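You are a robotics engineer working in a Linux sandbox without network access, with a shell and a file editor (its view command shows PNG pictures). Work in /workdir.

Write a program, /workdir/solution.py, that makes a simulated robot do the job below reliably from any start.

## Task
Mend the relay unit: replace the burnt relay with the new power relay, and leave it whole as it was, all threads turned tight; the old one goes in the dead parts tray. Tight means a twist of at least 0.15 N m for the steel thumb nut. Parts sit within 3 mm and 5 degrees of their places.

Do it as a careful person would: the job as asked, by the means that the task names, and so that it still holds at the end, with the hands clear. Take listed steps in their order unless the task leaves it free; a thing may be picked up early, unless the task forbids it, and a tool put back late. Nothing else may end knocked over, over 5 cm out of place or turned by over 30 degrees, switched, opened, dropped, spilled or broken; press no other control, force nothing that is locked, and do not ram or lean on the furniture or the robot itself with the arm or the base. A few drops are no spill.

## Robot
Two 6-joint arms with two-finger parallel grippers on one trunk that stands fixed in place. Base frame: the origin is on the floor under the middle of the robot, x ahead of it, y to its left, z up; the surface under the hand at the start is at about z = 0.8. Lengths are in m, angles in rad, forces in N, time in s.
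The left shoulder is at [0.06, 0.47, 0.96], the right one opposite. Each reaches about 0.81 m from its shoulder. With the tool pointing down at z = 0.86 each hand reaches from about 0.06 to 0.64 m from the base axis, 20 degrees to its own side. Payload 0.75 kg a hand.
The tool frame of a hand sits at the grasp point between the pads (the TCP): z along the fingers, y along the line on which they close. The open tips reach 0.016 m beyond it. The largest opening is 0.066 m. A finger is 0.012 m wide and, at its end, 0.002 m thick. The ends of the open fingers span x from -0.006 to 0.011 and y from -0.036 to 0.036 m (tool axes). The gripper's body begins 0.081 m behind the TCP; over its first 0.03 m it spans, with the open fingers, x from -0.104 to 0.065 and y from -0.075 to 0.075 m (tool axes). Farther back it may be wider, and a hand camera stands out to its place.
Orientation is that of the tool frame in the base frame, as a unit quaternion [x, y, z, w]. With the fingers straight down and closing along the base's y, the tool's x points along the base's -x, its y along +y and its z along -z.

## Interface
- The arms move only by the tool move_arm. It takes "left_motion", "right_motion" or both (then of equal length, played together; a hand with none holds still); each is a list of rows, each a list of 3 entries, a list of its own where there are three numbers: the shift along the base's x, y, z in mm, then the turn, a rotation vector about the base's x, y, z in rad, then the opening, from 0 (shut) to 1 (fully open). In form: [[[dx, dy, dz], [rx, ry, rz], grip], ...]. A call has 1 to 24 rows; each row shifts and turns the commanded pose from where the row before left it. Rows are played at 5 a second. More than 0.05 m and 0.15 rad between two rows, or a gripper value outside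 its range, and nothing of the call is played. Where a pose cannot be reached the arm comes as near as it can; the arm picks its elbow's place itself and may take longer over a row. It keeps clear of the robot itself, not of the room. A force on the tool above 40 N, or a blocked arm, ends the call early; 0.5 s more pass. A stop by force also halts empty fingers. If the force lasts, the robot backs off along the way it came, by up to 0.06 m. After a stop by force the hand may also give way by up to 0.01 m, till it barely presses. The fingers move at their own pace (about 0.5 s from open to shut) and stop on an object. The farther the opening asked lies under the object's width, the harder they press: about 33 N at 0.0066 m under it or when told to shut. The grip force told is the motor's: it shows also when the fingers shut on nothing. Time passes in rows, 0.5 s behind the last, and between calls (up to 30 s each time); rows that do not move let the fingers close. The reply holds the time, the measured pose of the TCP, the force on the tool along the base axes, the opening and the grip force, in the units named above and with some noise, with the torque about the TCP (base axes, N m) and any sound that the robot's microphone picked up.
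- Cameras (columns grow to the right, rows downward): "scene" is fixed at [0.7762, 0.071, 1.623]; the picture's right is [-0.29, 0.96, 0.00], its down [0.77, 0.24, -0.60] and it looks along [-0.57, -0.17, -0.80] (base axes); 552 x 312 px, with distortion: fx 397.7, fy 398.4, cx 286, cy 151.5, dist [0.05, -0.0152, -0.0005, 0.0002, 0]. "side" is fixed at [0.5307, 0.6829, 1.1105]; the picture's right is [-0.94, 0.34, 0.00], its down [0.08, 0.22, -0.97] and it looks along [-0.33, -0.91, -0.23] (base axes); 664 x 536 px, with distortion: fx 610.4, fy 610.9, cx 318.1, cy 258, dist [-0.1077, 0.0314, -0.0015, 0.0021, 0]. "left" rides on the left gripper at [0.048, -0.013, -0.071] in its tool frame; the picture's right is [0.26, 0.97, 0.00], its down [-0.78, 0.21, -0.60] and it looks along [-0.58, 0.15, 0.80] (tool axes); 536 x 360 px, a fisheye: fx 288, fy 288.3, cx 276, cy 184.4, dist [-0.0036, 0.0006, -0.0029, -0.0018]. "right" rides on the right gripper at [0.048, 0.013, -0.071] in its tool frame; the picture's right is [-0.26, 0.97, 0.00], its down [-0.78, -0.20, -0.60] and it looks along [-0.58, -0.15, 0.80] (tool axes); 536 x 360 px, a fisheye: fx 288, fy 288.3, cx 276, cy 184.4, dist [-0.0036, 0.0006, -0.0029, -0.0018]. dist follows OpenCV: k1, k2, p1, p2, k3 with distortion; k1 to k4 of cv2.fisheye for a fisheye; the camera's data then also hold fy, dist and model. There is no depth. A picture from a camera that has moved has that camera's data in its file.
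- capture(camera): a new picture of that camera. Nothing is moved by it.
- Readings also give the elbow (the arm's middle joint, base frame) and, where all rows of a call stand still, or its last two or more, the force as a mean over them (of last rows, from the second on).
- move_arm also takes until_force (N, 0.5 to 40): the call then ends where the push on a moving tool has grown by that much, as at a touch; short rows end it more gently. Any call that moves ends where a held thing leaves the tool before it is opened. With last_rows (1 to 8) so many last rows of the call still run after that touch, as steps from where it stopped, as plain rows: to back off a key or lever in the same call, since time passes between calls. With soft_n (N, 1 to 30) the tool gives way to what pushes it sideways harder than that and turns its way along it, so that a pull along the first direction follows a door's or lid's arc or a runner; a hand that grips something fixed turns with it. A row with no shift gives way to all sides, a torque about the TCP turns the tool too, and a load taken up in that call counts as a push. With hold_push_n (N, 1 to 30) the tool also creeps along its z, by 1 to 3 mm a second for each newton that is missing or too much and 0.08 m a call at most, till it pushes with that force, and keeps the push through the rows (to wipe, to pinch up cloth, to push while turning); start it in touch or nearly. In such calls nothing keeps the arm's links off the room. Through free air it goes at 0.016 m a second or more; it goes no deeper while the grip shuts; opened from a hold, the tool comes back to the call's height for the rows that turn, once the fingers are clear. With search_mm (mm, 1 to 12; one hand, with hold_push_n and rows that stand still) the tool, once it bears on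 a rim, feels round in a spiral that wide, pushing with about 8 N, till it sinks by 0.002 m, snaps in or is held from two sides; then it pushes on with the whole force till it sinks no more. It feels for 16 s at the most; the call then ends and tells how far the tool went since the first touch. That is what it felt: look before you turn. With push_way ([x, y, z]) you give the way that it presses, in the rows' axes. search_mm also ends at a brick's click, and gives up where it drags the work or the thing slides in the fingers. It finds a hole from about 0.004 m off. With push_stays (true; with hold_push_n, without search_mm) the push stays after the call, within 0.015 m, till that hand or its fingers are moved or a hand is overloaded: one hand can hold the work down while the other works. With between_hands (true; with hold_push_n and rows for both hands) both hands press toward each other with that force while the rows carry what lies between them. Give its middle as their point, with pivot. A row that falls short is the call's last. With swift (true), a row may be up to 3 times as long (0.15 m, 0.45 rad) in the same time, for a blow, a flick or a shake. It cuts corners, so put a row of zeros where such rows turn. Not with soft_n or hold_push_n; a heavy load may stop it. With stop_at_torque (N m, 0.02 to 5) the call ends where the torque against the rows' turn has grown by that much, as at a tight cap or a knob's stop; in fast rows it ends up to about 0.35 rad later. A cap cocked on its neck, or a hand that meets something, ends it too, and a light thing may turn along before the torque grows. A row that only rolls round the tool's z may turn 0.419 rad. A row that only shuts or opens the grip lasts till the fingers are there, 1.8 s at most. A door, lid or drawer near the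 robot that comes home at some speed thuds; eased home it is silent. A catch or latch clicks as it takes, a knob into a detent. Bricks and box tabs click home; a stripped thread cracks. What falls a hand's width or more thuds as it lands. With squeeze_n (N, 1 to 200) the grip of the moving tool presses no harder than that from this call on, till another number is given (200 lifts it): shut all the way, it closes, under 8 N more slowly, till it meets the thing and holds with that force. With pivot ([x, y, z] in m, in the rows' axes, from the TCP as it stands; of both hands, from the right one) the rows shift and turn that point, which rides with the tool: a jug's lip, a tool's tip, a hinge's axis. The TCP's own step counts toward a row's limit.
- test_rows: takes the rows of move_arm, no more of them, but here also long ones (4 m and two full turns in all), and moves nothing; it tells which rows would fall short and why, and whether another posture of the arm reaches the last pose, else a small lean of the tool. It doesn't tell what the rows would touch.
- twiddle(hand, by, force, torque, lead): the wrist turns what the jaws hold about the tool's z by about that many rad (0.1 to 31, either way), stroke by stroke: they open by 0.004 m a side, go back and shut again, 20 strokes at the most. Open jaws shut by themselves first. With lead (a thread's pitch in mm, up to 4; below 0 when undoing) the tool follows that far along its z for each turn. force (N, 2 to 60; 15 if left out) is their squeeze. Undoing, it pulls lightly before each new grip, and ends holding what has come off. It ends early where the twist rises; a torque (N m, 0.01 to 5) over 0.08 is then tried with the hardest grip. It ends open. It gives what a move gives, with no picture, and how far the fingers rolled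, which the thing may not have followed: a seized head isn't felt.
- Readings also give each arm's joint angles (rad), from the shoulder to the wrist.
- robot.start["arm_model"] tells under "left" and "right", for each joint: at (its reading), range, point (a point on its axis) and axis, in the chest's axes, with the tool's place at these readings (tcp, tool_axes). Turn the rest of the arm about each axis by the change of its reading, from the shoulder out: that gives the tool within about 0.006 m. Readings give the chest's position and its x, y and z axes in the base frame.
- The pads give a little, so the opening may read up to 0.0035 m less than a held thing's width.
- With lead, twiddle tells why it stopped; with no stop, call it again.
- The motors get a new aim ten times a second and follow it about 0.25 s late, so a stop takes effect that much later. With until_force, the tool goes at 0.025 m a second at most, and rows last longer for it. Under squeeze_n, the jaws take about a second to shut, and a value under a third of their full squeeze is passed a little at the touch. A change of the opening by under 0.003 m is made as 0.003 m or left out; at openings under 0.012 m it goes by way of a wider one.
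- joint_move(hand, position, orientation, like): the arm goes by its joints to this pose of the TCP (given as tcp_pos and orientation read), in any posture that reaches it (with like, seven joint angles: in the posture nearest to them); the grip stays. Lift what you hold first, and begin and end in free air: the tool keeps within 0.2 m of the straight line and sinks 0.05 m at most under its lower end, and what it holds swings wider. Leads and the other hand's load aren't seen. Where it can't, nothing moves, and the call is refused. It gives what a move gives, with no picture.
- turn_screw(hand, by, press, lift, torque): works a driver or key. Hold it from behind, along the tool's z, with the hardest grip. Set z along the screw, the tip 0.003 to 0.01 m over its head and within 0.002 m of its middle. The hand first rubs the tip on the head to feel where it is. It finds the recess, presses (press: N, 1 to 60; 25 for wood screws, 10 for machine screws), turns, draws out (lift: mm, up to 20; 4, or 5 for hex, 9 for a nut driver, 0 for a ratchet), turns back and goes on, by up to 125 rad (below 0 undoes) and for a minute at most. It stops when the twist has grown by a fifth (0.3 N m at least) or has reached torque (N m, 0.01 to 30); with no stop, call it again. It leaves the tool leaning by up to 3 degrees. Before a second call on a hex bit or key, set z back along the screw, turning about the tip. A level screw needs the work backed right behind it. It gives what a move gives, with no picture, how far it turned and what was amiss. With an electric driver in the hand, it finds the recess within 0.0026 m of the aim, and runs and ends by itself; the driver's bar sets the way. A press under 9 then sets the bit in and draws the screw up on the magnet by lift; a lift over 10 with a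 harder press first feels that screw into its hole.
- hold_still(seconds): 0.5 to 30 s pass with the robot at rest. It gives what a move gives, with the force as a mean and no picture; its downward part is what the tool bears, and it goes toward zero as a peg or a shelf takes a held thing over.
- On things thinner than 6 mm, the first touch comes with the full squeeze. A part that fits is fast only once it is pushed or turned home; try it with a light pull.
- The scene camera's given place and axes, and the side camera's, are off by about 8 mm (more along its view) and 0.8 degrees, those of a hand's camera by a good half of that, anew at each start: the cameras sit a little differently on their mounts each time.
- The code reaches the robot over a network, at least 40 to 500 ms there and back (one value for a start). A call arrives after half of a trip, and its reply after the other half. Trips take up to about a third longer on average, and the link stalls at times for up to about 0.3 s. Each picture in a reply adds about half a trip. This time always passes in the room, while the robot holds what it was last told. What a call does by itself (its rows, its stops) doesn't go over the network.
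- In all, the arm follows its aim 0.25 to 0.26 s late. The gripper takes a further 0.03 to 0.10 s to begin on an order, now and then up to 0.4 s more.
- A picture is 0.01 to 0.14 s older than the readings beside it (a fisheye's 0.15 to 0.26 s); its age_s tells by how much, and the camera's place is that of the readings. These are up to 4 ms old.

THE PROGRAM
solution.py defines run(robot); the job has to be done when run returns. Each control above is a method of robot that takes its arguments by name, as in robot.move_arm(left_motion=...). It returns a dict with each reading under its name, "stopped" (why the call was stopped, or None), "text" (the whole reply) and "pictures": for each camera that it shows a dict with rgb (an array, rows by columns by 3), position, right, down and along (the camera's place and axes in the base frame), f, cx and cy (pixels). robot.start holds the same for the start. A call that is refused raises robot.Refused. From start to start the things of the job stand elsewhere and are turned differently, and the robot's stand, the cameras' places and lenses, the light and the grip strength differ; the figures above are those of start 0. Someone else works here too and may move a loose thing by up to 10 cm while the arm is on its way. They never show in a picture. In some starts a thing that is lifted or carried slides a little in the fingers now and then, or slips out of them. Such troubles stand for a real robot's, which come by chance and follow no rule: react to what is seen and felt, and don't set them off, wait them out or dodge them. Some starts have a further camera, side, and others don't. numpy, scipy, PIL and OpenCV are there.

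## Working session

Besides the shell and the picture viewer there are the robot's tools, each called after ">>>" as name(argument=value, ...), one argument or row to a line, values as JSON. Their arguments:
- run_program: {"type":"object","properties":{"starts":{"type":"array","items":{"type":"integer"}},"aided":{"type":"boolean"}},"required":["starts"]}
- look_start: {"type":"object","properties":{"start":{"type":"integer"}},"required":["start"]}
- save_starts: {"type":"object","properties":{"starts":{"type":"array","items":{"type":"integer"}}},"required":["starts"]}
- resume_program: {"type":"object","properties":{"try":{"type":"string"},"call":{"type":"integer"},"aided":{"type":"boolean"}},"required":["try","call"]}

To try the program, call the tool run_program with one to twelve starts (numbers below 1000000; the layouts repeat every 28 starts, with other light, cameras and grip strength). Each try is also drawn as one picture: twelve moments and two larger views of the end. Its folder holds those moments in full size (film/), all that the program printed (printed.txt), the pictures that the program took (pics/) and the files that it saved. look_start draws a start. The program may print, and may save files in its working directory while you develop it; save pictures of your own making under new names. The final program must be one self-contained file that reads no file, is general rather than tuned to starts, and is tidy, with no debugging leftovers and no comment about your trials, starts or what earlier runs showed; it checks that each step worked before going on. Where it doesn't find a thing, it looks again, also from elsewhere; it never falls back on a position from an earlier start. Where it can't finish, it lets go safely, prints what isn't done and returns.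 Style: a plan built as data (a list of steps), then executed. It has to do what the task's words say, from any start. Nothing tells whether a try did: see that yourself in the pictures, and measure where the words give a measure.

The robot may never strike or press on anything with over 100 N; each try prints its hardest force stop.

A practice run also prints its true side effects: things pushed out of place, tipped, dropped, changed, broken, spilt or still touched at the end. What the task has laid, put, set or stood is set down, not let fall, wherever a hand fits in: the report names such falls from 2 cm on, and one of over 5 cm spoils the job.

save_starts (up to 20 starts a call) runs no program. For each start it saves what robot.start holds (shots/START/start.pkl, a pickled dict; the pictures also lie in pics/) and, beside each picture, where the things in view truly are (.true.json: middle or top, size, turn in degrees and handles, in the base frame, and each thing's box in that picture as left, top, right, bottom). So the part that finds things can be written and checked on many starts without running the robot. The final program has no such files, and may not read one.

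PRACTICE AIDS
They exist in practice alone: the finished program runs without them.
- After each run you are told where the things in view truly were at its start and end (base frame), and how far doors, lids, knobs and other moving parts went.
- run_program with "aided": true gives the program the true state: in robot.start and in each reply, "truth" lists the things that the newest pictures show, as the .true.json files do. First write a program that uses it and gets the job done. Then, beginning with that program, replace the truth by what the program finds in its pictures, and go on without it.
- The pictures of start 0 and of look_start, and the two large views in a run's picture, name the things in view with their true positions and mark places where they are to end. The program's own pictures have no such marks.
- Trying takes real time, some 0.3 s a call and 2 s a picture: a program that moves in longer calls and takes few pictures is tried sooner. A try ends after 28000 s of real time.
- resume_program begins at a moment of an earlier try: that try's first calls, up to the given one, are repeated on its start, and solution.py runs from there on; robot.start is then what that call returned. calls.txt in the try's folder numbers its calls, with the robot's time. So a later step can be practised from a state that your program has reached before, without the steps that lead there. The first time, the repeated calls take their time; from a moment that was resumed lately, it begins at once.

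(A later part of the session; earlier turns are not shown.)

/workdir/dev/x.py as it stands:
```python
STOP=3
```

>>> run_program(
  starts=[209,125,41,69,97,153,203,63,202,60,64,57],
  aided=true,
)

```text
start 209: the program ran to its end; ended at 322 s after 180 calls; force stops 0; side effects: none; picture: runs/058_start209/film.png
truly, at the start (base frame, m): relay unit middle [0.368, -0.097, 0.849], turned -79.0 degrees; unit cover middle [0.368, -0.097, 0.864], turned -79.0 degrees; power relay middle [0.423, -0.264, 0.822], turned -18.0 degrees; steel thumb nut middle [0.366, -0.026, 0.892], turned -79.0 degrees; steel thumb nut middle [0.393, -0.163, 0.892], turned -79.0 degrees; dead parts tray top [0.434, 0.14, 0.804], turned -79.0 degrees; dead parts tray middle [0.434, 0.14, 0.812], turned -79.0 degrees; relay holder middle [0.391, -0.29, 0.814], turned -122.0 degrees; jumper board middle [0.567, 0.017, 0.811], turned -73.0 degrees; edge connector adapter middle [0.55, -0.049, 0.804], turned -95.0 degrees; 20-pin memory chip marked 006 middle [0.554, -0.1, 0.805], turned -102.0 degrees; 20-pin memory chip marked 005 middle [0.564, -0.101, 0.805], turned -112.0 degrees; clear relay middle [0.598, -0.058, 0.812], turned -83.0 degrees; 16-pin memory chip middle [0.578, -0.104, 0.805], turned -98.0 degrees; printer port bracket middle [0.627, 0.028, 0.813], turned -82.0 degrees; slot cover middle [0.597, -0.128, 0.805], turned -59.0 degrees
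truly, at the end (base frame, m): relay unit middle [0.368, -0.097, 0.849], turned -79.0 degrees; unit cover middle [0.368, -0.097, 0.864], turned -79.0 degrees; power relay middle [0.403, -0.442, 0.822], turned -179.0 degrees; steel thumb nut middle [0.366, -0.026, 0.892], turned -79.0 degrees; steel thumb nut middle [0.393, -0.163, 0.892], turned -79.0 degrees; dead parts tray top [0.434, 0.14, 0.804], turned -79.0 degrees; relay holder middle [0.39, -0.291, 0.814], turned -122.0 degrees; cell contact slider middle [0.55, -0.459, 0.839], slid to 0.0 (shut 0.0, open 0.007); sprung cell contact middle [0.558, -0.459, 0.836], slid to -0.0 (shut 0.0, open 0.004); cell tester load key middle [0.568, -0.509, 0.828], slid to -0.0 (shut 0.0, open 0.002); cell tester middle [0.58, -0.485, 0.821], turned -90.0 degrees; aa battery middle [0.56, -0.577, 0.807], turned 0.0 degrees; blue wire middle [0.59, -0.231, 0.804]; red wire middle [0.581, -0.217, 0.803]; black wire middle [0.602, -0.234, 0.808]; orange wire middle [0.589, -0.216, 0.805]
truly, parts that move: cell contact slider slides from 0 (shut) to 7 (open) mm: 0 at the start, 0 to 0 on the way, 0 at the end; sprung cell contact slides from 0 (shut) to 4 (open) mm: -0 at the start, -0 to -0 on the way, -0 at the end; cell tester load key slides from 0 (shut) to 2 (open) mm: -0 at the start, -0 to -0 on the way, -0 at the end; chip tester power switch slides from 0 (shut) to 12 (open) mm: 0 at the start, 0 to 0 on the way, 0 at the end; test socket lid turns from 0 (shut) to 105 (open) degrees: -0 at the start, -0 to -0 on the way, -0 at the end; chip tester test key slides from 0 (shut) to 2 (open) mm: -0 at the start, -0 to -0 on the way, -0 at the end
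Done #180 t322

start 125: the program ran to its end; ended at 328 s after 210 calls; force stops 0; side effects: none; picture: runs/058_start125/film.png
truly, at the start (base frame, m): relay unit middle [0.368, -0.097, 0.849], turned -79.0 degrees; unit cover middle [0.368, -0.097, 0.864], turned -79.0 degrees; power relay middle [0.423, -0.264, 0.822], turned -18.0 degrees; steel thumb nut middle [0.366, -0.026, 0.892], turned -79.0 degrees; steel thumb nut middle [0.393, -0.163, 0.892], turned -79.0 degrees; dead parts tray top [0.434, 0.14, 0.804], turned -79.0 degrees; dead parts tray middle [0.434, 0.14, 0.812], turned -79.0 degrees; relay holder middle [0.391, -0.29, 0.814], turned -122.0 degrees; jumper board middle [0.567, 0.017, 0.811], turned -73.0 degrees; edge connector adapter middle [0.55, -0.049, 0.804], turned -95.0 degrees; tin signal modulator middle [0.578, -0.193, 0.813], turned -98.0 degrees; 20-pin memory chip marked 006 middle [0.554, -0.1, 0.805], turned -102.0 degrees; 20-pin memory chip marked 005 middle [0.564, -0.101, 0.805], turned -112.0 degrees; red wire middle [0.581, -0.217, 0.803]; clear relay middle [0.598, -0.058, 0.812], turned -83.0 degrees; orange wire middle [0.589, -0.216, 0.805]
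truly, at the end (base frame, m): relay unit middle [0.368, -0.097, 0.849], turned -79.0 degrees; unit cover middle [0.368, -0.097, 0.864], turned -79.0 degrees; power relay middle [0.412, -0.441, 0.822], turned 179.0 degrees; steel thumb nut middle [0.366, -0.026, 0.892], turned -79.0 degrees; steel thumb nut middle [0.393, -0.163, 0.892], turned -79.0 degrees; dead parts tray top [0.434, 0.14, 0.804], turned -79.0 degrees; relay holder middle [0.391, -0.292, 0.814], turned -122.0 degrees; cell contact slider middle [0.55, -0.459, 0.839], slid to 0.0 (shut 0.0, open 0.007); sprung cell contact middle [0.558, -0.459, 0.836], slid to -0.0 (shut 0.0, open 0.004); cell tester load key middle [0.568, -0.509, 0.828], slid to -0.0 (shut 0.0, open 0.002); cell tester middle [0.58, -0.485, 0.821], turned -90.0 degrees; blue wire middle [0.59, -0.231, 0.804]; red wire middle [0.581, -0.217, 0.803]; black wire middle [0.602, -0.234, 0.808]; orange wire middle [0.589, -0.216, 0.805]; black wire middle [0.6, -0.222, 0.807]
truly, parts that move: cell contact slider slides from 0 (shut) to 7 (open) mm: 0 at the start, 0 to 0 on the way, 0 at the end; chip tester test key slides from 0 (shut) to 2 (open) mm: -0 at the start, -0 to -0 on the way, -0 at the end; chip tester power switch slides from 0 (shut) to 12 (open) mm: 0 at the start, 0 to 0 on the way, 0 at the end; test socket lid turns from 0 (shut) to 105 (open) degrees: -0 at the start, -0 to -0 on the way, -0 at the end; sprung cell contact slides from 0 (shut) to 4 (open) mm: -0 at the start, -0 to -0 on the way, -0 at the end; cell tester load key slides from 0 (shut) to 2 (open) mm: -0 at the start, -0 to -0 on the way, -0 at the end
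Could not stand the new relay up: the right fingers missed the new relay.
Done #210 t328

start 41: the program ran to its end; ended at 312 s after 185 calls; force stops 0; side effects: none; picture: runs/058_start41/film.png
truly, at the start (base frame, m): relay unit middle [0.368, -0.097, 0.849], turned -79.0 degrees; unit cover middle [0.368, -0.097, 0.864], turned -79.0 degrees; power relay middle [0.423, -0.264, 0.822], turned -18.0 degrees; steel thumb nut middle [0.366, -0.026, 0.892], turned -79.0 degrees; steel thumb nut middle [0.393, -0.163, 0.892], turned -79.0 degrees; dead parts tray top [0.434, 0.14, 0.804], turned -79.0 degrees; relay holder middle [0.391, -0.29, 0.814], turned -122.0 degrees; dead parts tray middle [0.434, 0.14, 0.812], turned -79.0 degrees; tin signal modulator middle [0.578, -0.193, 0.813], turned -98.0 degrees; red wire middle [0.581, -0.217, 0.803]; 20-pin memory chip marked 006 middle [0.554, -0.1, 0.805], turned -102.0 degrees; jumper board middle [0.567, 0.017, 0.811], turned -73.0 degrees; orange wire middle [0.589, -0.216, 0.805]; blue wire middle [0.59, -0.231, 0.804]; 20-pin memory chip marked 005 middle [0.564, -0.101, 0.805], turned -112.0 degrees; black wire middle [0.6, -0.222, 0.807]
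truly, at the end (base frame, m): relay unit middle [0.368, -0.097, 0.849], turned -79.0 degrees; unit cover middle [0.368, -0.097, 0.864], turned -79.0 degrees; power relay middle [0.402, -0.442, 0.822], turned -179.0 degrees; steel thumb nut middle [0.366, -0.026, 0.892], turned -79.0 degrees; steel thumb nut middle [0.393, -0.163, 0.892], turned -79.0 degrees; dead parts tray top [0.434, 0.14, 0.804], turned -79.0 degrees; relay holder middle [0.391, -0.292, 0.814], turned -121.0 degrees; cell contact slider middle [0.55, -0.459, 0.839], slid to 0.0 (shut 0.0, open 0.007); cell tester load key middle [0.568, -0.509, 0.828], slid to -0.0 (shut 0.0, open 0.002); cell tester middle [0.58, -0.485, 0.821], turned -90.0 degrees; blue wire middle [0.59, -0.231, 0.804]; red wire middle [0.581, -0.217, 0.803]; black wire middle [0.602, -0.234, 0.808]; orange wire middle [0.589, -0.216, 0.805]; black wire middle [0.6, -0.222, 0.807]; tin signal modulator middle [0.578, -0.193, 0.813], turned -98.0 degrees
truly, parts that move: chip tester test key slides from 0 (shut) to 2 (open) mm: -0 at the start, -0 to -0 on the way, -0 at the end; chip tester power switch slides from 0 (shut) to 12 (open) mm: 0 at the start, 0 to 0 on the way, 0 at the end; test socket lid turns from 0 (shut) to 105 (open) degrees: -0 at the start, -0 to -0 on the way, -0 at the end; cell contact slider slides from 0 (shut) to 7 (open) mm: 0 at the start, 0 to 0 on the way, 0 at the end; sprung cell contact slides from 0 (shut) to 4 (open) mm: -0 at the start, -0 to -0 on the way, -0 at the end; cell tester load key slides from 0 (shut) to 2 (open) mm: -0 at the start, -0 to -0 on the way, -0 at the end
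Done #185 t312

start 69: the program ran to its end; ended at 303 s after 184 calls; force stops 0; side effects: none; picture: runs/058_start69/film.png
truly, at the start (base frame, m): relay unit middle [0.368, -0.097, 0.849], turned -79.0 degrees; unit cover middle [0.368, -0.097, 0.864], turned -79.0 degrees; power relay middle [0.423, -0.264, 0.822], turned -18.0 degrees; steel thumb nut middle [0.366, -0.026, 0.892], turned -79.0 degrees; steel thumb nut middle [0.393, -0.163, 0.892], turned -79.0 degrees; dead parts tray top [0.434, 0.14, 0.804], turned -79.0 degrees; dead parts tray middle [0.434, 0.14, 0.812], turned -79.0 degrees; relay holder middle [0.391, -0.29, 0.814], turned -122.0 degrees; jumper board middle [0.567, 0.017, 0.811], turned -73.0 degrees; edge connector adapter middle [0.55, -0.049, 0.804], turned -95.0 degrees; tin signal modulator middle [0.578, -0.193, 0.813], turned -98.0 degrees; red wire middle [0.581, -0.217, 0.803]; orange wire middle [0.589, -0.216, 0.805]; blue wire middle [0.59, -0.231, 0.804]; 20-pin memory chip marked 006 middle [0.554, -0.1, 0.805], turned -102.0 degrees; black wire middle [0.6, -0.222, 0.807]
truly, at the end (base frame, m): relay unit middle [0.368, -0.097, 0.849], turned -79.0 degrees; unit cover middle [0.368, -0.097, 0.864], turned -79.0 degrees; power relay middle [0.419, -0.441, 0.822], turned -180.0 degrees; steel thumb nut middle [0.366, -0.026, 0.892], turned -79.0 degrees; steel thumb nut middle [0.393, -0.163, 0.892], turned -79.0 degrees; dead parts tray top [0.434, 0.14, 0.804], turned -79.0 degrees; relay holder middle [0.39, -0.291, 0.814], turned -122.0 degrees; cell contact slider middle [0.55, -0.459, 0.839], slid to 0.0 (shut 0.0, open 0.007); sprung cell contact middle [0.558, -0.459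, 0.836], slid to -0.0 (shut 0.0, open 0.004); cell tester middle [0.58, -0.485, 0.821], turned -90.0 degrees; blue wire middle [0.59, -0.231, 0.804]; red wire middle [0.581, -0.217, 0.803]; black wire middle [0.602, -0.234, 0.808]; orange wire middle [0.589, -0.216, 0.805]; black wire middle [0.6, -0.222, 0.807]; tin signal modulator middle [0.578, -0.193, 0.813], turned -98.0 degrees
truly, parts that move: cell contact slider slides from 0 (shut) to 7 (open) mm: 0 at the start, 0 to 0 on the way, 0 at the end; cell tester load key slides from 0 (shut) to 2 (open) mm: -0 at the start, -0 to -0 on the way, -0 at the end; chip tester test key slides from 0 (shut) to 2 (open) mm: -0 at the start, -0 to -0 on the way, -0 at the end; chip tester power switch slides from 0 (shut) to 12 (open) mm: 0 at the start, 0 to 0 on the way, 0 at the end; test socket lid turns from 0 (shut) to 105 (open) degrees: -0 at the start, -0 to -0 on the way, -0 at the end; sprung cell contact slides from 0 (shut) to 4 (open) mm: -0 at the start, -0 to -0 on the way, -0 at the end
Done #184 t302

start 97: the program ran to its end; ended at 303 s after 178 calls; force stops 0; side effects: none; picture: runs/058_start97/film.png
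truly, at the start (base frame, m): relay unit middle [0.368, -0.097, 0.849], turned -79.0 degrees; unit cover middle [0.368, -0.097, 0.864], turned -79.0 degrees; power relay middle [0.423, -0.264, 0.822], turned -18.0 degrees; steel thumb nut middle [0.366, -0.026, 0.892], turned -79.0 degrees; steel thumb nut middle [0.393, -0.163, 0.892], turned -79.0 degrees; dead parts tray top [0.434, 0.14, 0.804], turned -79.0 degrees; dead parts tray middle [0.434, 0.14, 0.812], turned -79.0 degrees; jumper board middle [0.567, 0.017, 0.811], turned -73.0 degrees; edge connector adapter middle [0.55, -0.048, 0.804], turned -95.0 degrees; 20-pin memory chip marked 006 middle [0.554, -0.099, 0.805], turned -102.0 degrees; 20-pin memory chip marked 005 middle [0.564, -0.1, 0.805], turned -112.0 degrees; clear relay middle [0.598, -0.058, 0.812], turned -83.0 degrees; relay holder middle [0.391, -0.29, 0.814], turned -122.0 degrees; printer port bracket middle [0.627, 0.028, 0.813], turned -82.0 degrees; 16-pin memory chip middle [0.578, -0.104, 0.805], turned -98.0 degrees; ribbon cable middle [0.669, 0.014, 0.818], its own corners [[0.633, 0.049, 0.807], [0.64, 0.016, 0.806], [0.742, -0.038, 0.804], [0.754, -0.006, 0.805]], 73% lying open
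truly, at the end (base frame, m): relay unit middle [0.368, -0.097, 0.849], turned -79.0 degrees; unit cover middle [0.368, -0.097, 0.864], turned -79.0 degrees; power relay middle [0.403, -0.443, 0.822], turned -177.0 degrees; steel thumb nut middle [0.366, -0.026, 0.892], turned -79.0 degrees; steel thumb nut middle [0.393, -0.163, 0.892], turned -79.0 degrees; dead parts tray top [0.434, 0.14, 0.804], turned -79.0 degrees; relay holder middle [0.39, -0.291, 0.814], turned -122.0 degrees; cell contact slider middle [0.55, -0.459, 0.839], slid to 0.0 (shut 0.0, open 0.007); cell tester load key middle [0.568, -0.509, 0.828], slid to -0.0 (shut 0.0, open 0.002); cell tester middle [0.58, -0.485, 0.821], turned -90.0 degrees; blue wire middle [0.59, -0.231, 0.804]; red wire middle [0.581, -0.217, 0.803]; black wire middle [0.602, -0.234, 0.808]; orange wire middle [0.589, -0.216, 0.805]; black wire middle [0.601, -0.222, 0.807]; tin signal modulator middle [0.578, -0.193, 0.813], turned -98.0 degrees
truly, parts that move: cell contact slider slides from 0 (shut) to 7 (open) mm: 0 at the start, 0 to 0 on the way, 0 at the end; cell tester load key slides from 0 (shut) to 2 (open) mm: -0 at the start, -0 to -0 on the way, -0 at the end; chip tester test key slides from 0 (shut) to 2 (open) mm: -0 at the start, -0 to -0 on the way, -0 at the end; chip tester power switch slides from 0 (shut) to 12 (open) mm: 0 at the start, 0 to 0 on the way, 0 at the end; test socket lid turns from 0 (shut) to 105 (open) degrees: -0 at the start, -0 to -0 on the way, -0 at the end; sprung cell contact slides from 0 (shut) to 4 (open) mm: -0 at the start, -0 to -0 on the way, -0 at the end
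Done #178 t302

start 153: the program ran to its end; ended at 327 s after 184 calls; force stops 0; side effects: none; picture: runs/058_start153/film.png
truly, at the start (base frame, m): relay unit middle [0.368, -0.097, 0.849], turned -79.0 degrees; unit cover middle [0.368, -0.097, 0.864], turned -79.0 degrees; power relay middle [0.423, -0.264, 0.822], turned -18.0 degrees; steel thumb nut middle [0.366, -0.026, 0.892], turned -79.0 degrees; steel thumb nut middle [0.393, -0.163, 0.892], turned -79.0 degrees; dead parts tray top [0.434, 0.14, 0.804], turned -79.0 degrees; dead parts tray middle [0.434, 0.14, 0.812], turned -79.0 degrees; jumper board middle [0.567, 0.017, 0.811], turned -73.0 degrees; edge connector adapter middle [0.55, -0.049, 0.804], turned -95.0 degrees; 20-pin memory chip marked 006 middle [0.554, -0.1, 0.805], turned -102.0 degrees; clear relay middle [0.598, -0.058, 0.812], turned -83.0 degrees; 20-pin memory chip marked 005 middle [0.564, -0.101, 0.805], turned -112.0 degrees; printer port bracket middle [0.627, 0.028, 0.813], turned -82.0 degrees; relay holder middle [0.391, -0.29, 0.814], turned -122.0 degrees; 16-pin memory chip middle [0.578, -0.104, 0.805], turned -98.0 degrees; ribbon cable middle [0.669, 0.014, 0.818], its own corners [[0.633, 0.049, 0.807], [0.64, 0.016, 0.806], [0.742, -0.038, 0.804], [0.754, -0.006, 0.805]], 73% lying open
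truly, at the end (base frame, m): relay unit middle [0.368, -0.097, 0.849], turned -79.0 degrees; unit cover middle [0.368, -0.097, 0.864], turned -79.0 degrees; power relay middle [0.413, -0.44, 0.822], turned -179.0 degrees; steel thumb nut middle [0.366, -0.026, 0.892], turned -79.0 degrees; steel thumb nut middle [0.393, -0.163, 0.892], turned -79.0 degrees; dead parts tray top [0.434, 0.14, 0.804], turned -79.0 degrees; relay holder middle [0.391, -0.29, 0.814], turned -122.0 degrees; cell contact slider middle [0.55, -0.459, 0.839], slid to 0.0 (shut 0.0, open 0.007); sprung cell contact middle [0.558, -0.459, 0.836], slid to -0.0 (shut 0.0, open 0.004); cell tester load key middle [0.568, -0.509, 0.828], slid to -0.0 (shut 0.0, open 0.002); cell tester middle [0.58, -0.485, 0.821], turned -90.0 degrees; blue wire middle [0.59, -0.231, 0.804]; red wire middle [0.581, -0.217, 0.803]; black wire middle [0.602, -0.234, 0.808]; orange wire middle [0.589, -0.216, 0.805]; black wire middle [0.6, -0.222, 0.807]
truly, parts that move: cell contact slider slides from 0 (shut) to 7 (open) mm: 0 at the start, 0 to 0 on the way, 0 at the end; cell tester load key slides from 0 (shut) to 2 (open) mm: -0 at the start, -0 to -0 on the way, -0 at the end; test socket lid turns from 0 (shut) to 105 (open) degrees: -0 at the start, -0 to -0 on the way, -0 at the end; chip tester test key slides from 0 (shut) to 2 (open) mm: -0 at the start, -0 to -0 on the way, -0 at the end; chip tester power switch slides from 0 (shut) to 12 (open) mm: 0 at the start, 0 to 0 on the way, 0 at the end; sprung cell contact slides from 0 (shut) to 4 (open) mm: -0 at the start, -0 to -0 on the way, -0 at the end
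Done #184 t327

start 203: the program ran to its end; ended at 493 s after 304 calls; force stops 0; side effects: none; picture: runs/058_start203/film.png
truly, at the start (base frame, m): relay unit middle [0.349, -0.062, 0.849], turned -48.0 degrees; unit cover middle [0.349, -0.062, 0.864], turned -48.0 degrees; power relay middle [0.38, -0.201, 0.822], turned -100.0 degrees; steel thumb nut middle [0.311, -0.001, 0.892], turned -48.0 degrees; steel thumb nut middle [0.404, -0.106, 0.892], turned -48.0 degrees; dead parts tray top [0.414, 0.18, 0.804], turned -94.0 degrees; relay holder middle [0.41, -0.247, 0.814], turned -108.0 degrees; dead parts tray middle [0.414, 0.18, 0.812], turned -94.0 degrees; tin signal modulator middle [0.578, -0.143, 0.813], turned -98.0 degrees; red wire middle [0.581, -0.167, 0.803]; orange wire middle [0.589, -0.166, 0.805]; blue wire middle [0.59, -0.181, 0.804]; black wire middle [0.602, -0.184, 0.808]; black wire middle [0.6, -0.172, 0.807]; jumper board middle [0.567, 0.067, 0.811], turned -73.0 degrees; 20-pin memory chip marked 006 middle [0.554, -0.05, 0.805], turned -102.0 degrees
truly, at the end (base frame, m): relay unit middle [0.349, -0.062, 0.849], turned -48.0 degrees; unit cover middle [0.349, -0.062, 0.864], turned -48.0 degrees; power relay middle [0.378, -0.393, 0.822], turned 1.0 degrees; steel thumb nut middle [0.311, -0.001, 0.892], turned -48.0 degrees; steel thumb nut middle [0.404, -0.106, 0.892], turned -48.0 degrees; dead parts tray top [0.414, 0.18, 0.804], turned -94.0 degrees; relay holder middle [0.41, -0.247, 0.814], turned -108.0 degrees; cell contact slider middle [0.55, -0.409, 0.839], slid to 0.0 (shut 0.0, open 0.007); cell tester middle [0.58, -0.435, 0.821], turned -90.0 degrees; blue wire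 middle [0.59, -0.181, 0.804]; red wire middle [0.581, -0.167, 0.803]; black wire middle [0.602, -0.184, 0.808]; orange wire middle [0.589, -0.166, 0.805]; black wire middle [0.6, -0.172, 0.807]; tin signal modulator middle [0.578, -0.143, 0.813], turned -98.0 degrees; spare memory chip middle [0.524, 0.582, 0.806], turned -90.0 degrees
truly, parts that move: cell contact slider slides from 0 (shut) to 7 (open) mm: 0 at the start, 0 to 0 on the way, 0 at the end; cell tester load key slides from 0 (shut) to 2 (open) mm: -0 at the start, -0 to -0 on the way, -0 at the end; chip tester test key slides from 0 (shut) to 2 (open) mm: -0 at the start, -0 to -0 on the way, -0 at the end; chip tester power switch slides from 0 (shut) to 12 (open) mm: 0 at the start, 0 to 0 on the way, 0 at the end; test socket lid turns from 0 (shut) to 105 (open) degrees: -0 at the start, -0 to -0 on the way, -0 at the end; sprung cell contact slides from 0 (shut) to 4 (open) mm: -0 at the start, -0 to -0 on the way, -0 at the end
Could not stand the new relay up: the right fingers missed the new relay.
Done #304 t492

start 63: the program ran to its end; ended at 416 s after 268 calls; force stops 0; side effects: none; picture: runs/058_start63/film.png
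truly, at the start (base frame, m): relay unit middle [0.349, -0.061, 0.849], turned -48.0 degrees; unit cover middle [0.349, -0.061, 0.864], turned -48.0 degrees; power relay middle [0.38, -0.2, 0.822], turned -100.0 degrees; steel thumb nut middle [0.311, -0.001, 0.892], turned -48.0 degrees; steel thumb nut middle [0.405, -0.106, 0.892], turned -48.0 degrees; dead parts tray top [0.414, 0.18, 0.804], turned -94.0 degrees; dead parts tray middle [0.414, 0.18, 0.812], turned -94.0 degrees; relay holder middle [0.411, -0.247, 0.814], turned -108.0 degrees; jumper board middle [0.567, 0.067, 0.811], turned -73.0 degrees; edge connector adapter middle [0.55, 0.002, 0.804], turned -95.0 degrees; 20-pin memory chip marked 006 middle [0.554, -0.049, 0.805], turned -102.0 degrees; 20-pin memory chip marked 005 middle [0.564, -0.05, 0.805], turned -112.0 degrees; clear relay middle [0.598, -0.008, 0.812], turned -83.0 degrees; 16-pin memory chip middle [0.578, -0.054, 0.805], turned -98.0 degrees; printer port bracket middle [0.627, 0.078, 0.813], turned -82.0 degrees; tin signal modulator middle [0.578, -0.143, 0.813], turned -98.0 degrees
truly, at the end (base frame, m): relay unit middle [0.349, -0.061, 0.849], turned -48.0 degrees; unit cover middle [0.349, -0.061, 0.864], turned -48.0 degrees; power relay middle [0.378, -0.393, 0.822], turned 0.0 degrees; steel thumb nut middle [0.311, -0.001, 0.892], turned -48.0 degrees; steel thumb nut middle [0.405, -0.106, 0.892], turned -48.0 degrees; dead parts tray top [0.414, 0.18, 0.804], turned -94.0 degrees; relay holder middle [0.411, -0.247, 0.814], turned -108.0 degrees; cell contact slider middle [0.55, -0.409, 0.839], slid to 0.0 (shut 0.0, open 0.007); cell tester middle [0.58, -0.435, 0.821], turned -90.0 degrees; blue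 wire middle [0.59, -0.181, 0.804]; red wire middle [0.581, -0.167, 0.803]; black wire middle [0.602, -0.184, 0.808]; orange wire middle [0.589, -0.166, 0.805]; black wire middle [0.601, -0.172, 0.807]; tin signal modulator middle [0.578, -0.143, 0.813], turned -98.0 degrees; spare memory chip middle [0.524, 0.582, 0.806], turned -90.0 degrees
truly, parts that move: chip tester test key slides from 0 (shut) to 2 (open) mm: -0 at the start, -0 to -0 on the way, -0 at the end; chip tester power switch slides from 0 (shut) to 12 (open) mm: 0 at the start, 0 to 0 on the way, 0 at the end; test socket lid turns from 0 (shut) to 105 (open) degrees: -0 at the start, -0 to -0 on the way, -0 at the end; cell contact slider slides from 0 (shut) to 7 (open) mm: 0 at the start, 0 to 0 on the way, 0 at the end; cell tester load key slides from 0 (shut) to 2 (open) mm: -0 at the start, -0 to -0 on the way, -0 at the end
Done #268 t416

start 202: the program ran to its end; ended at 345 s after 180 calls; force stops 0; side effects: none; picture: runs/058_start202/film.png
truly, at the start (base frame, m): relay unit middle [0.456, -0.169, 0.849], turned -75.0 degrees; unit cover middle [0.456, -0.169, 0.864], turned -75.0 degrees; power relay middle [0.555, -0.331, 0.822], turned -124.0 degrees; steel thumb nut middle [0.45, -0.098, 0.892], turned -75.0 degrees; steel thumb nut middle [0.485, -0.234, 0.892], turned -75.0 degrees; dead parts tray top [0.521, 0.106, 0.804], turned -120.0 degrees; dead parts tray middle [0.521, 0.106, 0.812], turned -120.0 degrees; jumper board middle [0.667, -0.033, 0.811], turned -73.0 degrees; edge connector adapter middle [0.65, -0.099, 0.804], turned -95.0 degrees; 20-pin memory chip marked 006 middle [0.654, -0.15, 0.805], turned -102.0 degrees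; 20-pin memory chip marked 005 middle [0.664, -0.151, 0.805], turned -112.0 degrees; clear relay middle [0.698, -0.108, 0.812], turned -83.0 degrees; 16-pin memory chip middle [0.678, -0.154, 0.805], turned -98.0 degrees; printer port bracket middle [0.727, -0.022, 0.813], turned -82.0 degrees; relay holder middle [0.542, -0.363, 0.814], turned -92.0 degrees; chip tester power switch middle [0.667, 0.294, 0.845], slid to 0.0 (shut 0.0, open 0.012)
truly, at the end (base frame, m): relay unit middle [0.456, -0.169, 0.849], turned -75.0 degrees; unit cover middle [0.456, -0.169, 0.864], turned -75.0 degrees; power relay middle [0.421, -0.45, 0.822], turned -180.0 degrees; steel thumb nut middle [0.45, -0.098, 0.892], turned -75.0 degrees; steel thumb nut middle [0.485, -0.234, 0.892], turned -75.0 degrees; dead parts tray top [0.521, 0.106, 0.804], turned -120.0 degrees; relay holder middle [0.542, -0.363, 0.814], turned -92.0 degrees; cell contact slider middle [0.65, -0.509, 0.839], slid to 0.0 (shut 0.0, open 0.007); cell tester load key middle [0.668, -0.559, 0.828], slid to -0.0 (shut 0.0, open 0.002); cell tester middle [0.68, -0.535, 0.821], turned -90.0 degrees; red wire middle [0.681, -0.267, 0.803]; blue wire middle [0.69, -0.281, 0.804]; orange wire middle [0.689, -0.266, 0.805]; tin signal modulator middle [0.678, -0.243, 0.813], turned -98.0 degrees; black wire middle [0.702, -0.284, 0.808]; black wire middle [0.7, -0.272, 0.807]
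truly, parts that move: chip tester power switch slides from 0 (shut) to 12 (open) mm: 0 at the start, 0 to 0 on the way, 0 at the end; cell contact slider slides from 0 (shut) to 7 (open) mm: 0 at the start, 0 to 0 on the way, 0 at the end; cell tester load key slides from 0 (shut) to 2 (open) mm: -0 at the start, -0 to -0 on the way, -0 at the end; chip tester test key slides from 0 (shut) to 2 (open) mm: -0 at the start, -0 to -0 on the way, -0 at the end; sprung cell contact slides from 0 (shut) to 4 (open) mm: -0 at the start, -0 to -0 on the way, -0 at the end
Done #180 t345

start 60: the program ran to its end; ended at 344 s after 178 calls; force stops 0; side effects: none; picture: runs/058_start60/film.png
truly, at the start (base frame, m): relay unit middle [0.49, -0.139, 0.849], turned -70.0 degrees; unit cover middle [0.49, -0.139, 0.864], turned -70.0 degrees; power relay middle [0.461, -0.309, 0.822], turned 107.0 degrees; steel thumb nut middle [0.478, -0.069, 0.892], turned -70.0 degrees; steel thumb nut middle [0.525, -0.201, 0.892], turned -70.0 degrees; dead parts tray top [0.524, 0.102, 0.804], turned -115.0 degrees; dead parts tray middle [0.524, 0.102, 0.812], turned -115.0 degrees; relay holder middle [0.476, -0.334, 0.814], turned -73.0 degrees; jumper board middle [0.667, -0.033, 0.811], turned -73.0 degrees; edge connector adapter middle [0.65, -0.099, 0.804], turned -95.0 degrees; 20-pin memory chip marked 006 middle [0.654, -0.15, 0.805], turned -102.0 degrees; 20-pin memory chip marked 005 middle [0.664, -0.151, 0.805], turned -112.0 degrees; clear relay middle [0.698, -0.108, 0.812], turned -83.0 degrees; 16-pin memory chip middle [0.678, -0.154, 0.805], turned -98.0 degrees; printer port bracket middle [0.727, -0.022, 0.813], turned -82.0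 degrees; chip tester power switch middle [0.667, 0.294, 0.845], slid to 0.0 (shut 0.0, open 0.012)
truly, at the end (base frame, m): relay unit middle [0.49, -0.139, 0.849], turned -70.0 degrees; unit cover middle [0.49, -0.139, 0.864], turned -70.0 degrees; power relay middle [0.417, -0.473, 0.822], turned -180.0 degrees; steel thumb nut middle [0.478, -0.069, 0.892], turned -70.0 degrees; steel thumb nut middle [0.525, -0.201, 0.892], turned -70.0 degrees; dead parts tray top [0.524, 0.102, 0.804], turned -115.0 degrees; relay holder middle [0.476, -0.334, 0.814], turned -73.0 degrees; cell contact slider middle [0.65, -0.509, 0.839], slid to 0.0 (shut 0.0, open 0.007); cell tester load key middle [0.668, -0.559, 0.828], slid to -0.0 (shut 0.0, open 0.002); cell tester middle [0.68, -0.535, 0.821], turned -90.0 degrees; red wire middle [0.681, -0.267, 0.803]; blue wire middle [0.69, -0.281, 0.804]; aa battery middle [0.66, -0.627, 0.807], turned 0.0 degrees; orange wire middle [0.689, -0.266, 0.805]; black wire middle [0.702, -0.284, 0.808]; tin signal modulator middle [0.678, -0.243, 0.813], turned -98.0 degrees
truly, parts that move: chip tester power switch slides from 0 (shut) to 12 (open) mm: 0 at the start, 0 to 0 on the way, 0 at the end; cell contact slider slides from 0 (shut) to 7 (open) mm: 0 at the start, 0 to 0 on the way, 0 at the end; cell tester load key slides from 0 (shut) to 2 (open) mm: -0 at the start, -0 to -0 on the way, -0 at the end; sprung cell contact slides from 0 (shut) to 4 (open) mm: -0 at the start, -0 to -0 on the way, -0 at the end; chip tester test key slides from 0 (shut) to 2 (open) mm: -0 at the start, -0 to -0 on the way, -0 at the end; test socket lid turns from 0 (shut) to 105 (open) degrees: -0 at the start, -0 to -0 on the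 way, -0 at the end
Done #178 t343

start 64: the program ran to its end; ended at 269 s after 177 calls; force stops 0; side effects: none; picture: runs/058_start64/film.png
truly, at the start (base frame, m): relay unit middle [0.412, -0.09, 0.849], turned -106.0 degrees; unit cover middle [0.412, -0.09, 0.864], turned -106.0 degrees; power relay middle [0.386, -0.263, 0.822], turned 139.0 degrees; steel thumb nut middle [0.442, -0.026, 0.892], turned -106.0 degrees; steel thumb nut middle [0.404, -0.161, 0.892], turned -106.0 degrees; dead parts tray top [0.353, 0.137, 0.804], turned -86.0 degrees; dead parts tray middle [0.353, 0.137, 0.812], turned -86.0 degrees; relay holder middle [0.415, -0.279, 0.814], turned -117.0 degrees; jumper board middle [0.567, 0.067, 0.811], turned -73.0 degrees; edge connector adapter middle [0.55, 0.001, 0.804], turned -95.0 degrees; 20-pin memory chip marked 005 middle [0.564, -0.051, 0.805], turned -112.0 degrees; cell contact slider middle [0.55, -0.409, 0.839], slid to 0.0 (shut 0.0, open 0.007); clear relay middle [0.598, -0.008, 0.812], turned -83.0 degrees; 16-pin memory chip middle [0.578, -0.054, 0.805], turned -98.0 degrees; printer port bracket middle [0.627, 0.078, 0.813], turned -82.0 degrees; tin signal modulator middle [0.578, -0.143, 0.813], turned -98.0 degrees
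truly, at the end (base frame, m): relay unit middle [0.412, -0.09, 0.849], turned -106.0 degrees; unit cover middle [0.412, -0.09, 0.864], turned -106.0 degrees; power relay middle [0.38, -0.426, 0.822], turned 179.0 degrees; steel thumb nut middle [0.442, -0.026, 0.892], turned -106.0 degrees; steel thumb nut middle [0.404, -0.161, 0.892], turned -106.0 degrees; dead parts tray top [0.353, 0.137, 0.804], turned -86.0 degrees; relay holder middle [0.415, -0.279, 0.814], turned -117.0 degrees; cell contact slider middle [0.55, -0.409, 0.839], slid to 0.0 (shut 0.0, open 0.007); cell tester load key middle [0.568, -0.459, 0.828], slid to -0.0 (shut 0.0, open 0.002); cell tester middle [0.58, -0.435, 0.821], turned -90.0 degrees; aa battery middle [0.56, -0.527, 0.807], turned 0.0 degrees; aa battery middle [0.56, -0.555, 0.807], turned 0.0 degrees; blue wire middle [0.59, -0.181, 0.804]; red wire middle [0.581, -0.167, 0.803]; black wire middle [0.602, -0.184, 0.808]; orange wire middle [0.589, -0.166, 0.805]
truly, parts that move: cell contact slider slides from 0 (shut) to 7 (open) mm: 0 at the start, 0 to 0 on the way, 0 at the end; chip tester test key slides from 0 (shut) to 2 (open) mm: -0 at the start, -0 to -0 on the way, -0 at the end; cell tester load key slides from 0 (shut) to 2 (open) mm: -0 at the start, -0 to -0 on the way, -0 at the end; chip tester power switch slides from 0 (shut) to 12 (open) mm: 0 at the start, 0 to 0 on the way, 0 at the end; sprung cell contact slides from 0 (shut) to 4 (open) mm: -0 at the start, -0 to -0 on the way, -0 at the end; test socket lid turns from 0 (shut) to 105 (open) degrees: -0 at the start, -0 to -0 on the way, -0 at the end
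Done #177 t269

start 57: the program ran to its end; ended at 303 s after 184 calls; force stops 0; side effects: none; picture: runs/058_start57/film.png
truly, at the start (base frame, m): relay unit middle [0.416, -0.08, 0.849], turned -72.0 degrees; unit cover middle [0.416, -0.08, 0.864], turned -72.0 degrees; power relay middle [0.477, -0.278, 0.822], turned 36.0 degrees; steel thumb nut middle [0.405, -0.01, 0.892], turned -72.0 degrees; steel thumb nut middle [0.449, -0.143, 0.892], turned -72.0 degrees; dead parts tray top [0.474, 0.116, 0.804], turned -84.0 degrees; dead parts tray middle [0.474, 0.116, 0.812], turned -84.0 degrees; relay holder middle [0.528, -0.267, 0.814], turned -118.0 degrees; jumper board middle [0.667, 0.017, 0.811], turned -73.0 degrees; edge connector adapter middle [0.65, -0.049, 0.804], turned -95.0 degrees; 20-pin memory chip marked 006 middle [0.654, -0.1, 0.805], turned -102.0 degrees; 20-pin memory chip marked 005 middle [0.664, -0.101, 0.805], turned -112.0 degrees; clear relay middle [0.698, -0.058, 0.812], turned -83.0 degrees; 16-pin memory chip middle [0.678, -0.104, 0.805], turned -98.0 degrees; printer port bracket middle [0.727, 0.028, 0.813], turned -82.0 degrees
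truly, at the end (base frame, m): relay unit middle [0.416, -0.08, 0.849], turned -72.0 degrees; unit cover middle [0.416, -0.08, 0.864], turned -72.0 degrees; power relay middle [0.419, -0.368, 0.822], turned 180.0 degrees; steel thumb nut middle [0.405, -0.01, 0.892], turned -72.0 degrees; steel thumb nut middle [0.449, -0.143, 0.892], turned -72.0 degrees; dead parts tray top [0.474, 0.116, 0.804], turned -84.0 degrees; relay holder middle [0.528, -0.267, 0.814], turned -118.0 degrees; glue flake middle [0.621, -0.218, 0.802], turned -70.0 degrees; cell contact slider middle [0.65, -0.459, 0.839], slid to 0.0 (shut 0.0, open 0.007); sprung cell contact middle [0.658, -0.459, 0.836], slid to -0.0 (shut 0.0, open 0.004); red wire middle [0.681, -0.217, 0.803]; blue wire middle [0.69, -0.231, 0.804]; tin signal modulator middle [0.678, -0.193, 0.813], turned -98.0 degrees; orange wire middle [0.689, -0.216, 0.805]; black wire middle [0.702, -0.234, 0.808]; black wire middle [0.7, -0.222, 0.807]
truly, parts that move: cell contact slider slides from 0 (shut) to 7 (open) mm: 0 at the start, 0 to 0 on the way, 0 at the end; sprung cell contact slides from 0 (shut) to 4 (open) mm: -0 at the start, -0 to -0 on the way, -0 at the end; cell tester load key slides from 0 (shut) to 2 (open) mm: -0 at the start, -0 to -0 on the way, -0 at the end; chip tester test key slides from 0 (shut) to 2 (open) mm: -0 at the start, -0 to -0 on the way, -0 at the end; chip tester power switch slides from 0 (shut) to 12 (open) mm: 0 at the start, 0 to 0 on the way, 0 at the end; test socket lid turns from 0 (shut) to 105 (open) degrees: -0 at the start, -0 to -0 on the way, -0 at the end
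Done #184 t302
```

```bash
cd /workdir && for d in runs/058_*; do echo $d; sed -n '/STEP 2/,$p' $d/log.txt | grep -E -A2 "best grip|PRINT" | grep -E "best grip|creep|grasp|PRINT" | cut -c1-150; done
```

```text
runs/058_start125
  best grip z [-0.26  0.06 -0.96] y [-0.94  0.21  0.27] crowd 0 roll -1.0
   creep r [-11.2 2.7 -38.7] True went [-12.2 2.7 -39.5] F [1.8 0.7 2.7] #96 t160
PRINT #99 t164 Could not stand the new relay up: the right fingers missed the new relay. w 0.0293
  best grip z [ 0.06 -0.01 -1.  ] y [-0.98  0.16 -0.06] crowd 0 roll -0.9
   creep r [2.6 -0.4 -39.7] True went [2.7 -0.3 -39.0] F [1.7 1.4 3.2] #125 t205
  grasp right new relay w 0.0279 f 29.8 hold [-14.0 -1.5 13.0] moved [-0.4 0.0 -0.5] #126 t206
PRINT #210 t328 Done #210 t328 w 0.027
runs/058_start153
  best grip z [ 0.13  0.17 -0.98] y [-0.95  0.29 -0.07] crowd 0 roll -1.0
   creep r [4.9 6.1 -39.0] False went [4.8 6.1 -30.8] F [-7.9 -5.1  7.7] #94 t179
  grasp right new relay w 0.027 f 32.6 hold [-23.7 -0.8 26.9] moved [-0.1 0.2 0.8] #96 t182
PRINT #184 t327 Done #184 t327 w 0.027
runs/058_start202
  best grip z [-0.01 -0.01 -1.  ] y [ 0.58  0.82 -0.01] crowd 1 roll 0.9
   creep r [-0.1 -0.9 -40.3] True went [0.1 -0.8 -41.6] F [1.7 0.7 3.1] #96 t196
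  grasp right new relay w 0.0269 f 32.9 hold [-32.6 0.0 13.3] moved [-0.9 -0.0 -0.5] #97 t198
PRINT #180 t345 Done #180 t345 w 0.0268
runs/058_start203
  best grip z [-0.57  0.06 -0.82] y [ 0.25  0.96 -0.1 ] crowd 1 roll 0.7
   creep r [-23.2 2.0 -32.9] True went [-23.1 1.1 -33.0] F [ 9.9  4.5 -3. ] #95 t165
  grasp right new relay w 0.0269 f 32.8 hold [-8.5 1.7 -11.6] moved [-0.1 0.7 0.3] #96 t166
  best grip z [-0.07 -0.   -1.  ] y [-1.   -0.02  0.07] crowd 0 roll -1.3
   creep r [-2.8 0.4 -40.1] True went [-2.8 0.6 -41.1] F [ 2.3 -0.7  3.4] #194 t322
PRINT #197 t326 Could not stand the new relay up: the right fingers missed the new relay. w 0.0
  best grip z [-0.08  0.   -1.  ] y [-1.    0.04  0.08] crowd 0 roll -1.4
   creep r [-2.5 0.3 -40.0] True went [-2.7 -0.2 -39.4] F [0.8 0.6 3.3] #223 t369
  grasp right new relay w 0.0274 f 32.9 hold [32.3 0.8 13.6] moved [0.2 -0.2 -0.3] #224 t371
PRINT #304 t492 Done #304 t492 w 0.0271
runs/058_start209
  best grip z [-0.03  0.01 -1.  ] y [-0.95  0.31  0.03] crowd 2 roll -0.8
   creep r [-1.4 -0.2 -39.8] True went [-1.6 0.2 -40.1] F [0.4 1.  3.1] #95 t180
  grasp right new relay w 0.0268 f 33.2 hold [-14.3 -0.5 15.6] moved [-0.3 0.0 -0.3] #96 t182
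PRINT #180 t322 Done #180 t322 w 0.0268
runs/058_start41
  best grip z [-0.18  0.05 -0.98] y [-0.95  0.26  0.19] crowd 0 roll -1.0
   creep r [-7.0 2.0 -39.2] True went [-7.2 3.0 -40.2] F [1.3 0.7 3.2] #101 t178
  grasp right new relay w 0.0282 f 33.0 hold [-12.8 -1.4 12.7] moved [-0.8 0.8 0.1] #102 t180
PRINT #185 t312 Done #185 t312 w 0.0269
runs/058_start57
  best grip z [-0.03 -0.02 -1.  ] y [ 0.83  0.56 -0.03] crowd 0 roll 1.4
   creep r [-1.6 -0.6 -40.4] True went [-1.5 -0.5 -40.4] F [1.1 1.6 3. ] #100 t174
  grasp right new relay w 0.0268 f 33.1 hold [39.7 0.1 17.7] moved [-0.1 0.1 -0.5] #101 t176
PRINT #184 t302 Done #184 t302 w 0.0268
runs/058_start60
  best grip z [ 0.23 -0.06 -0.97] y [-0.29  0.95 -0.13] crowd 1 roll 0.3
   creep r [8.6 -2.7 -38.7] True went [8.5 -2.3 -38.1] F [-6.2 -2.6  1.4] #96 t196
  grasp right new relay w 0.0279 f 33.2 hold [23.0 0.5 13.6] moved [0.9 -0.3 0.2] #97 t198
PRINT #178 t343 Done #178 t343 w 0.0268
runs/058_start63
  best grip z [-0.56  0.08 -0.82] y [ 0.2   0.98 -0.04] crowd 0 roll 0.6
   creep r [-22.1 3.6 -33.9] True went [-22.2 3.1 -34.1] F [ 6.7  3.6 -1. ] #94 t158
  grasp right new relay w 0.0271 f 33.0 hold [-8.6 2.2 -12.3] moved [-0.4 0.3 -0.2] #95 t159
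  best grip z [-0.04 -0.   -1.  ] y [-1.   -0.03  0.04] crowd 0 roll -1.3
   creep r [-1.1 0.2 -39.1] True went [-1.3 0.4 -39.7] F [ 1.9 -0.5  3.7] #187 t299
  grasp right new relay w 0.0271 f 33.1 hold [33.5 -0.1 13.2] moved [-0.2 0.3 -0.3] #188 t300
PRINT #268 t416 Done #268 t416 w 0.0271
runs/058_start64
  best grip z [-0.05  0.04 -1.  ] y [-0.76  0.65  0.06] crowd 0 roll -0.4
   creep r [-2.0 1.9 -39.8] True went [-2.7 1.5 -40.4] F [0.9 0.9 2.7] #95 t154
  grasp right new relay w 0.0272 f 33.4 hold [32.2 -0.5 19.2] moved [-0.1 0.0 -0.1] #96 t155
PRINT #177 t269 Done #177 t269 w 0.0268
runs/058_start69
  best grip z [-0.16  0.04 -0.99] y [-0.96  0.22  0.16] crowd 0 roll -1.0
   creep r [-6.5 0.9 -39.7] True went [-7.4 1.1 -39.6] F [1.6 0.4 3.4] #95 t167
  grasp right new relay w 0.0276 f 32.9 hold [-13.8 -1.6 11.4] moved [-0.4 0.3 -0.2] #96 t169
PRINT #184 t302 Done #184 t302 w 0.0269
runs/058_start97
  best grip z [-0.18  0.05 -0.98] y [-0.95  0.25  0.19] crowd 0 roll -1.0
   creep r [-7.9 2.3 -39.5] True went [-7.5 2.3 -40.1] F [1.9 0.5 3.1] #93 t168
  grasp right new relay w 0.0279 f 33.0 hold [-13.7 -0.1 12.4] moved [-0.4 0.4 0.2] #94 t170
PRINT #178 t302 Done #178 t302 w 0.0269
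```

```bash
cd /workdir && sed -n '/STEP 1/,$p' runs/058_start203/log.txt | cut -c1-190 | head -44
```

```text
STEP 1 map the bench #42 t80
   see p019 dead parts tray OK 0.98/446 d [34.4 22.4 1.4 2.6 -6.9 -791.9] at [413.8 180.3 801.4] -93.6 T[414 180 812 y-94.0 t0]
   match [20, 21, 23] 1.07
  relay p024 new relay False [380.3 -201.0 823.7] axis [-0.89  0.12 -0.43] head -105 merit 1.07 T[380 -201 822 y-100.0 t117] #82 t143
   see p025 relay holder OK 0.75/171 d False at [411.3 -247.9 804.3] -108.0 T[410 -247 814 y-108.0 t0]
STEP 2 stand the new relay up #85 t149
  place new relay right [380.0 -535.0]
  best grip z [-0.57  0.06 -0.82] y [ 0.25  0.96 -0.1 ] crowd 1 roll 0.7
   creep r [-23.2 2.0 -32.9] True went [-23.1 1.1 -33.0] F [ 9.9  4.5 -3. ] #95 t165
  grasp right new relay w 0.0269 f 32.8 hold [-8.5 1.7 -11.6] moved [-0.1 0.7 0.3] #96 t166
   creep r [0.0 0.0 30.0] True went [-0.6 -0.6 29.4] F [ 6.2  2.8 -4.1] #100 t172
   look p026 new relay dhold [-0.7 -0.6 1.0 -31.0 -4.9 11.8] hold [-9.2 -0.6 -10.7] fit 0.78/130 T[379 -531 843 y0.0 t179]
   creep r [-0.0 -0.0 -13.0] True went [0.1 0.2 -13.8] F [ 2.  -1.   2.2] #108 t185
   creep r [-0.0 -0.0 -20.0] False went [2.1 -0.5 -7.3] F [ 4.1 -3.7  8.9] #113 t191
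  release right new relay [381.5 -533.3 845.1] z [-19.0 13.0 -999.7] #115 t194
   match [28, 27, 30] 0.80
   match [28, 33, 27] 0.82
  relay p033 new relay False [381.9 -531.9 825.0] axis [-0.01  0.01 -1.  ] head 178 merit 0.82 T[381 -531 822 y0.0 t180] #137 t233
  place new relay right [380.0 -535.0]
  tip up
   creep r [0.1 -23.5 -32.5] True went [-0.4 -22.9 -33.6] F [1.3 1.5 3.5] #147 t249
  grasp right new relay w 0.0269 f 33.2 hold [21.6 -0.8 -12.7] moved [0.0 -0.5 -0.2] #148 t250
   creep r [0.0 0.0 30.0] True went [0.6 -0.3 30.3] F [-0.9 -2.1 -5. ] #152 t255
   look p034 new relay dhold [-0.9 0.7 3.2 26.9 2.6 28.3] hold [20.5 0.7 -9.6] fit 0.90/133 T[380 -392 833 y0.0 t90]
   creep r [-0.0 -0.0 -12.8] True went [-0.5 -0.0 -12.7] F [ 3.9 -0.8  0.2] #160 t267
   creep r [-0.0 -0.0 -20.0] False went [1.0 -0.1 -7.9] F [ 2.3 -2.8  7.5] #166 t273
  release right new relay [380.1 -415.3 812.5] z [50.9 998.7 -3.1] #168 t277
   match [35, 38, 36] 1.13
  relay p039 new relay False [380.6 -392.5 813.5] axis [-0.01  1.    0.04] head 1 merit 1.13 T[381 -391 812 y0.0 t90] #184 t303
  place new relay right [380.0 -535.0]
  best grip z [-0.07 -0.   -1.  ] y [-1.   -0.02  0.07] crowd 0 roll -1.3
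   creep r [-2.8 0.4 -40.1] True went [-2.8 0.6 -41.1] F [ 2.3 -0.7  3.4] #194 t322
PRINT #197 t326 Could not stand the new relay up: the right fingers missed the new relay. w 0.0
   match [40, 43, 41] 1.13
  relay p044 new relay False [345.7 -452.8 812.8] axis [0.04 1.   0.01] head 178 merit 1.13 T[345 -451 812 y-4.0 t90] #213 t351
  place new relay right [380.0 -535.0]
  best grip z [-0.08  0.   -1.  ] y [-1.    0.04  0.08] crowd 0 roll -1.4
   creep r [-2.5 0.3 -40.0] True went [-2.7 -0.2 -39.4] F [0.8 0.6 3.3] #223 t369
  grasp right new relay w 0.0274 f 32.9 hold [32.3 0.8 13.6] moved [0.2 -0.2 -0.3] #224 t371
   creep r [0.0 0.0 30.0] True went [0.4 -0.1 29.8] F [ 0.4  1.3 -5.3] #228 t376
   look p045 new relay dhold [0.0 0.0 0.0 0.0 0.0 0.0] hold [32.3 0.0 13.6] fit 0.67/127 T[378 -533 834 y-1.0 t90]
   creep r [-0.0 -0.0 -14.4] True went [-0.4 -0.1 -15.0] F [-0.4 -0.4  2.4] #236 t387
   creep r [-0.0 -0.0 -20.0] False went [0.2 -0.2 -6.0] F [-0.1 -1.6  6.9] #240 t391
  release right new relay [378.1 -557.2 813.3] z [-1.6 1000.0 4.4] #242 t394
```

```bash
cd /workdir && : > dev/x.py && cat src/[a-y]_*.py > solution.py && python3 -m py_compile solution.py && python3 dev/lint.py | grep -v "unused local" && mkdir -p dev/src_059 && cp src/*.py dev/src_059/ && cp solution.py dev/final_059.py && md5sum solution.py
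```

```text
unused globals set()
unknown attrs ['Refused', 'as_matrix', 'as_rotvec', 'capture', 'fun', 'normal', 'start', 'undistortPoints', 'uniform', 'x']
unused attrs []
long lines [] total 2116
0fb634b36d17de317767086c80922ac4  solution.py
```

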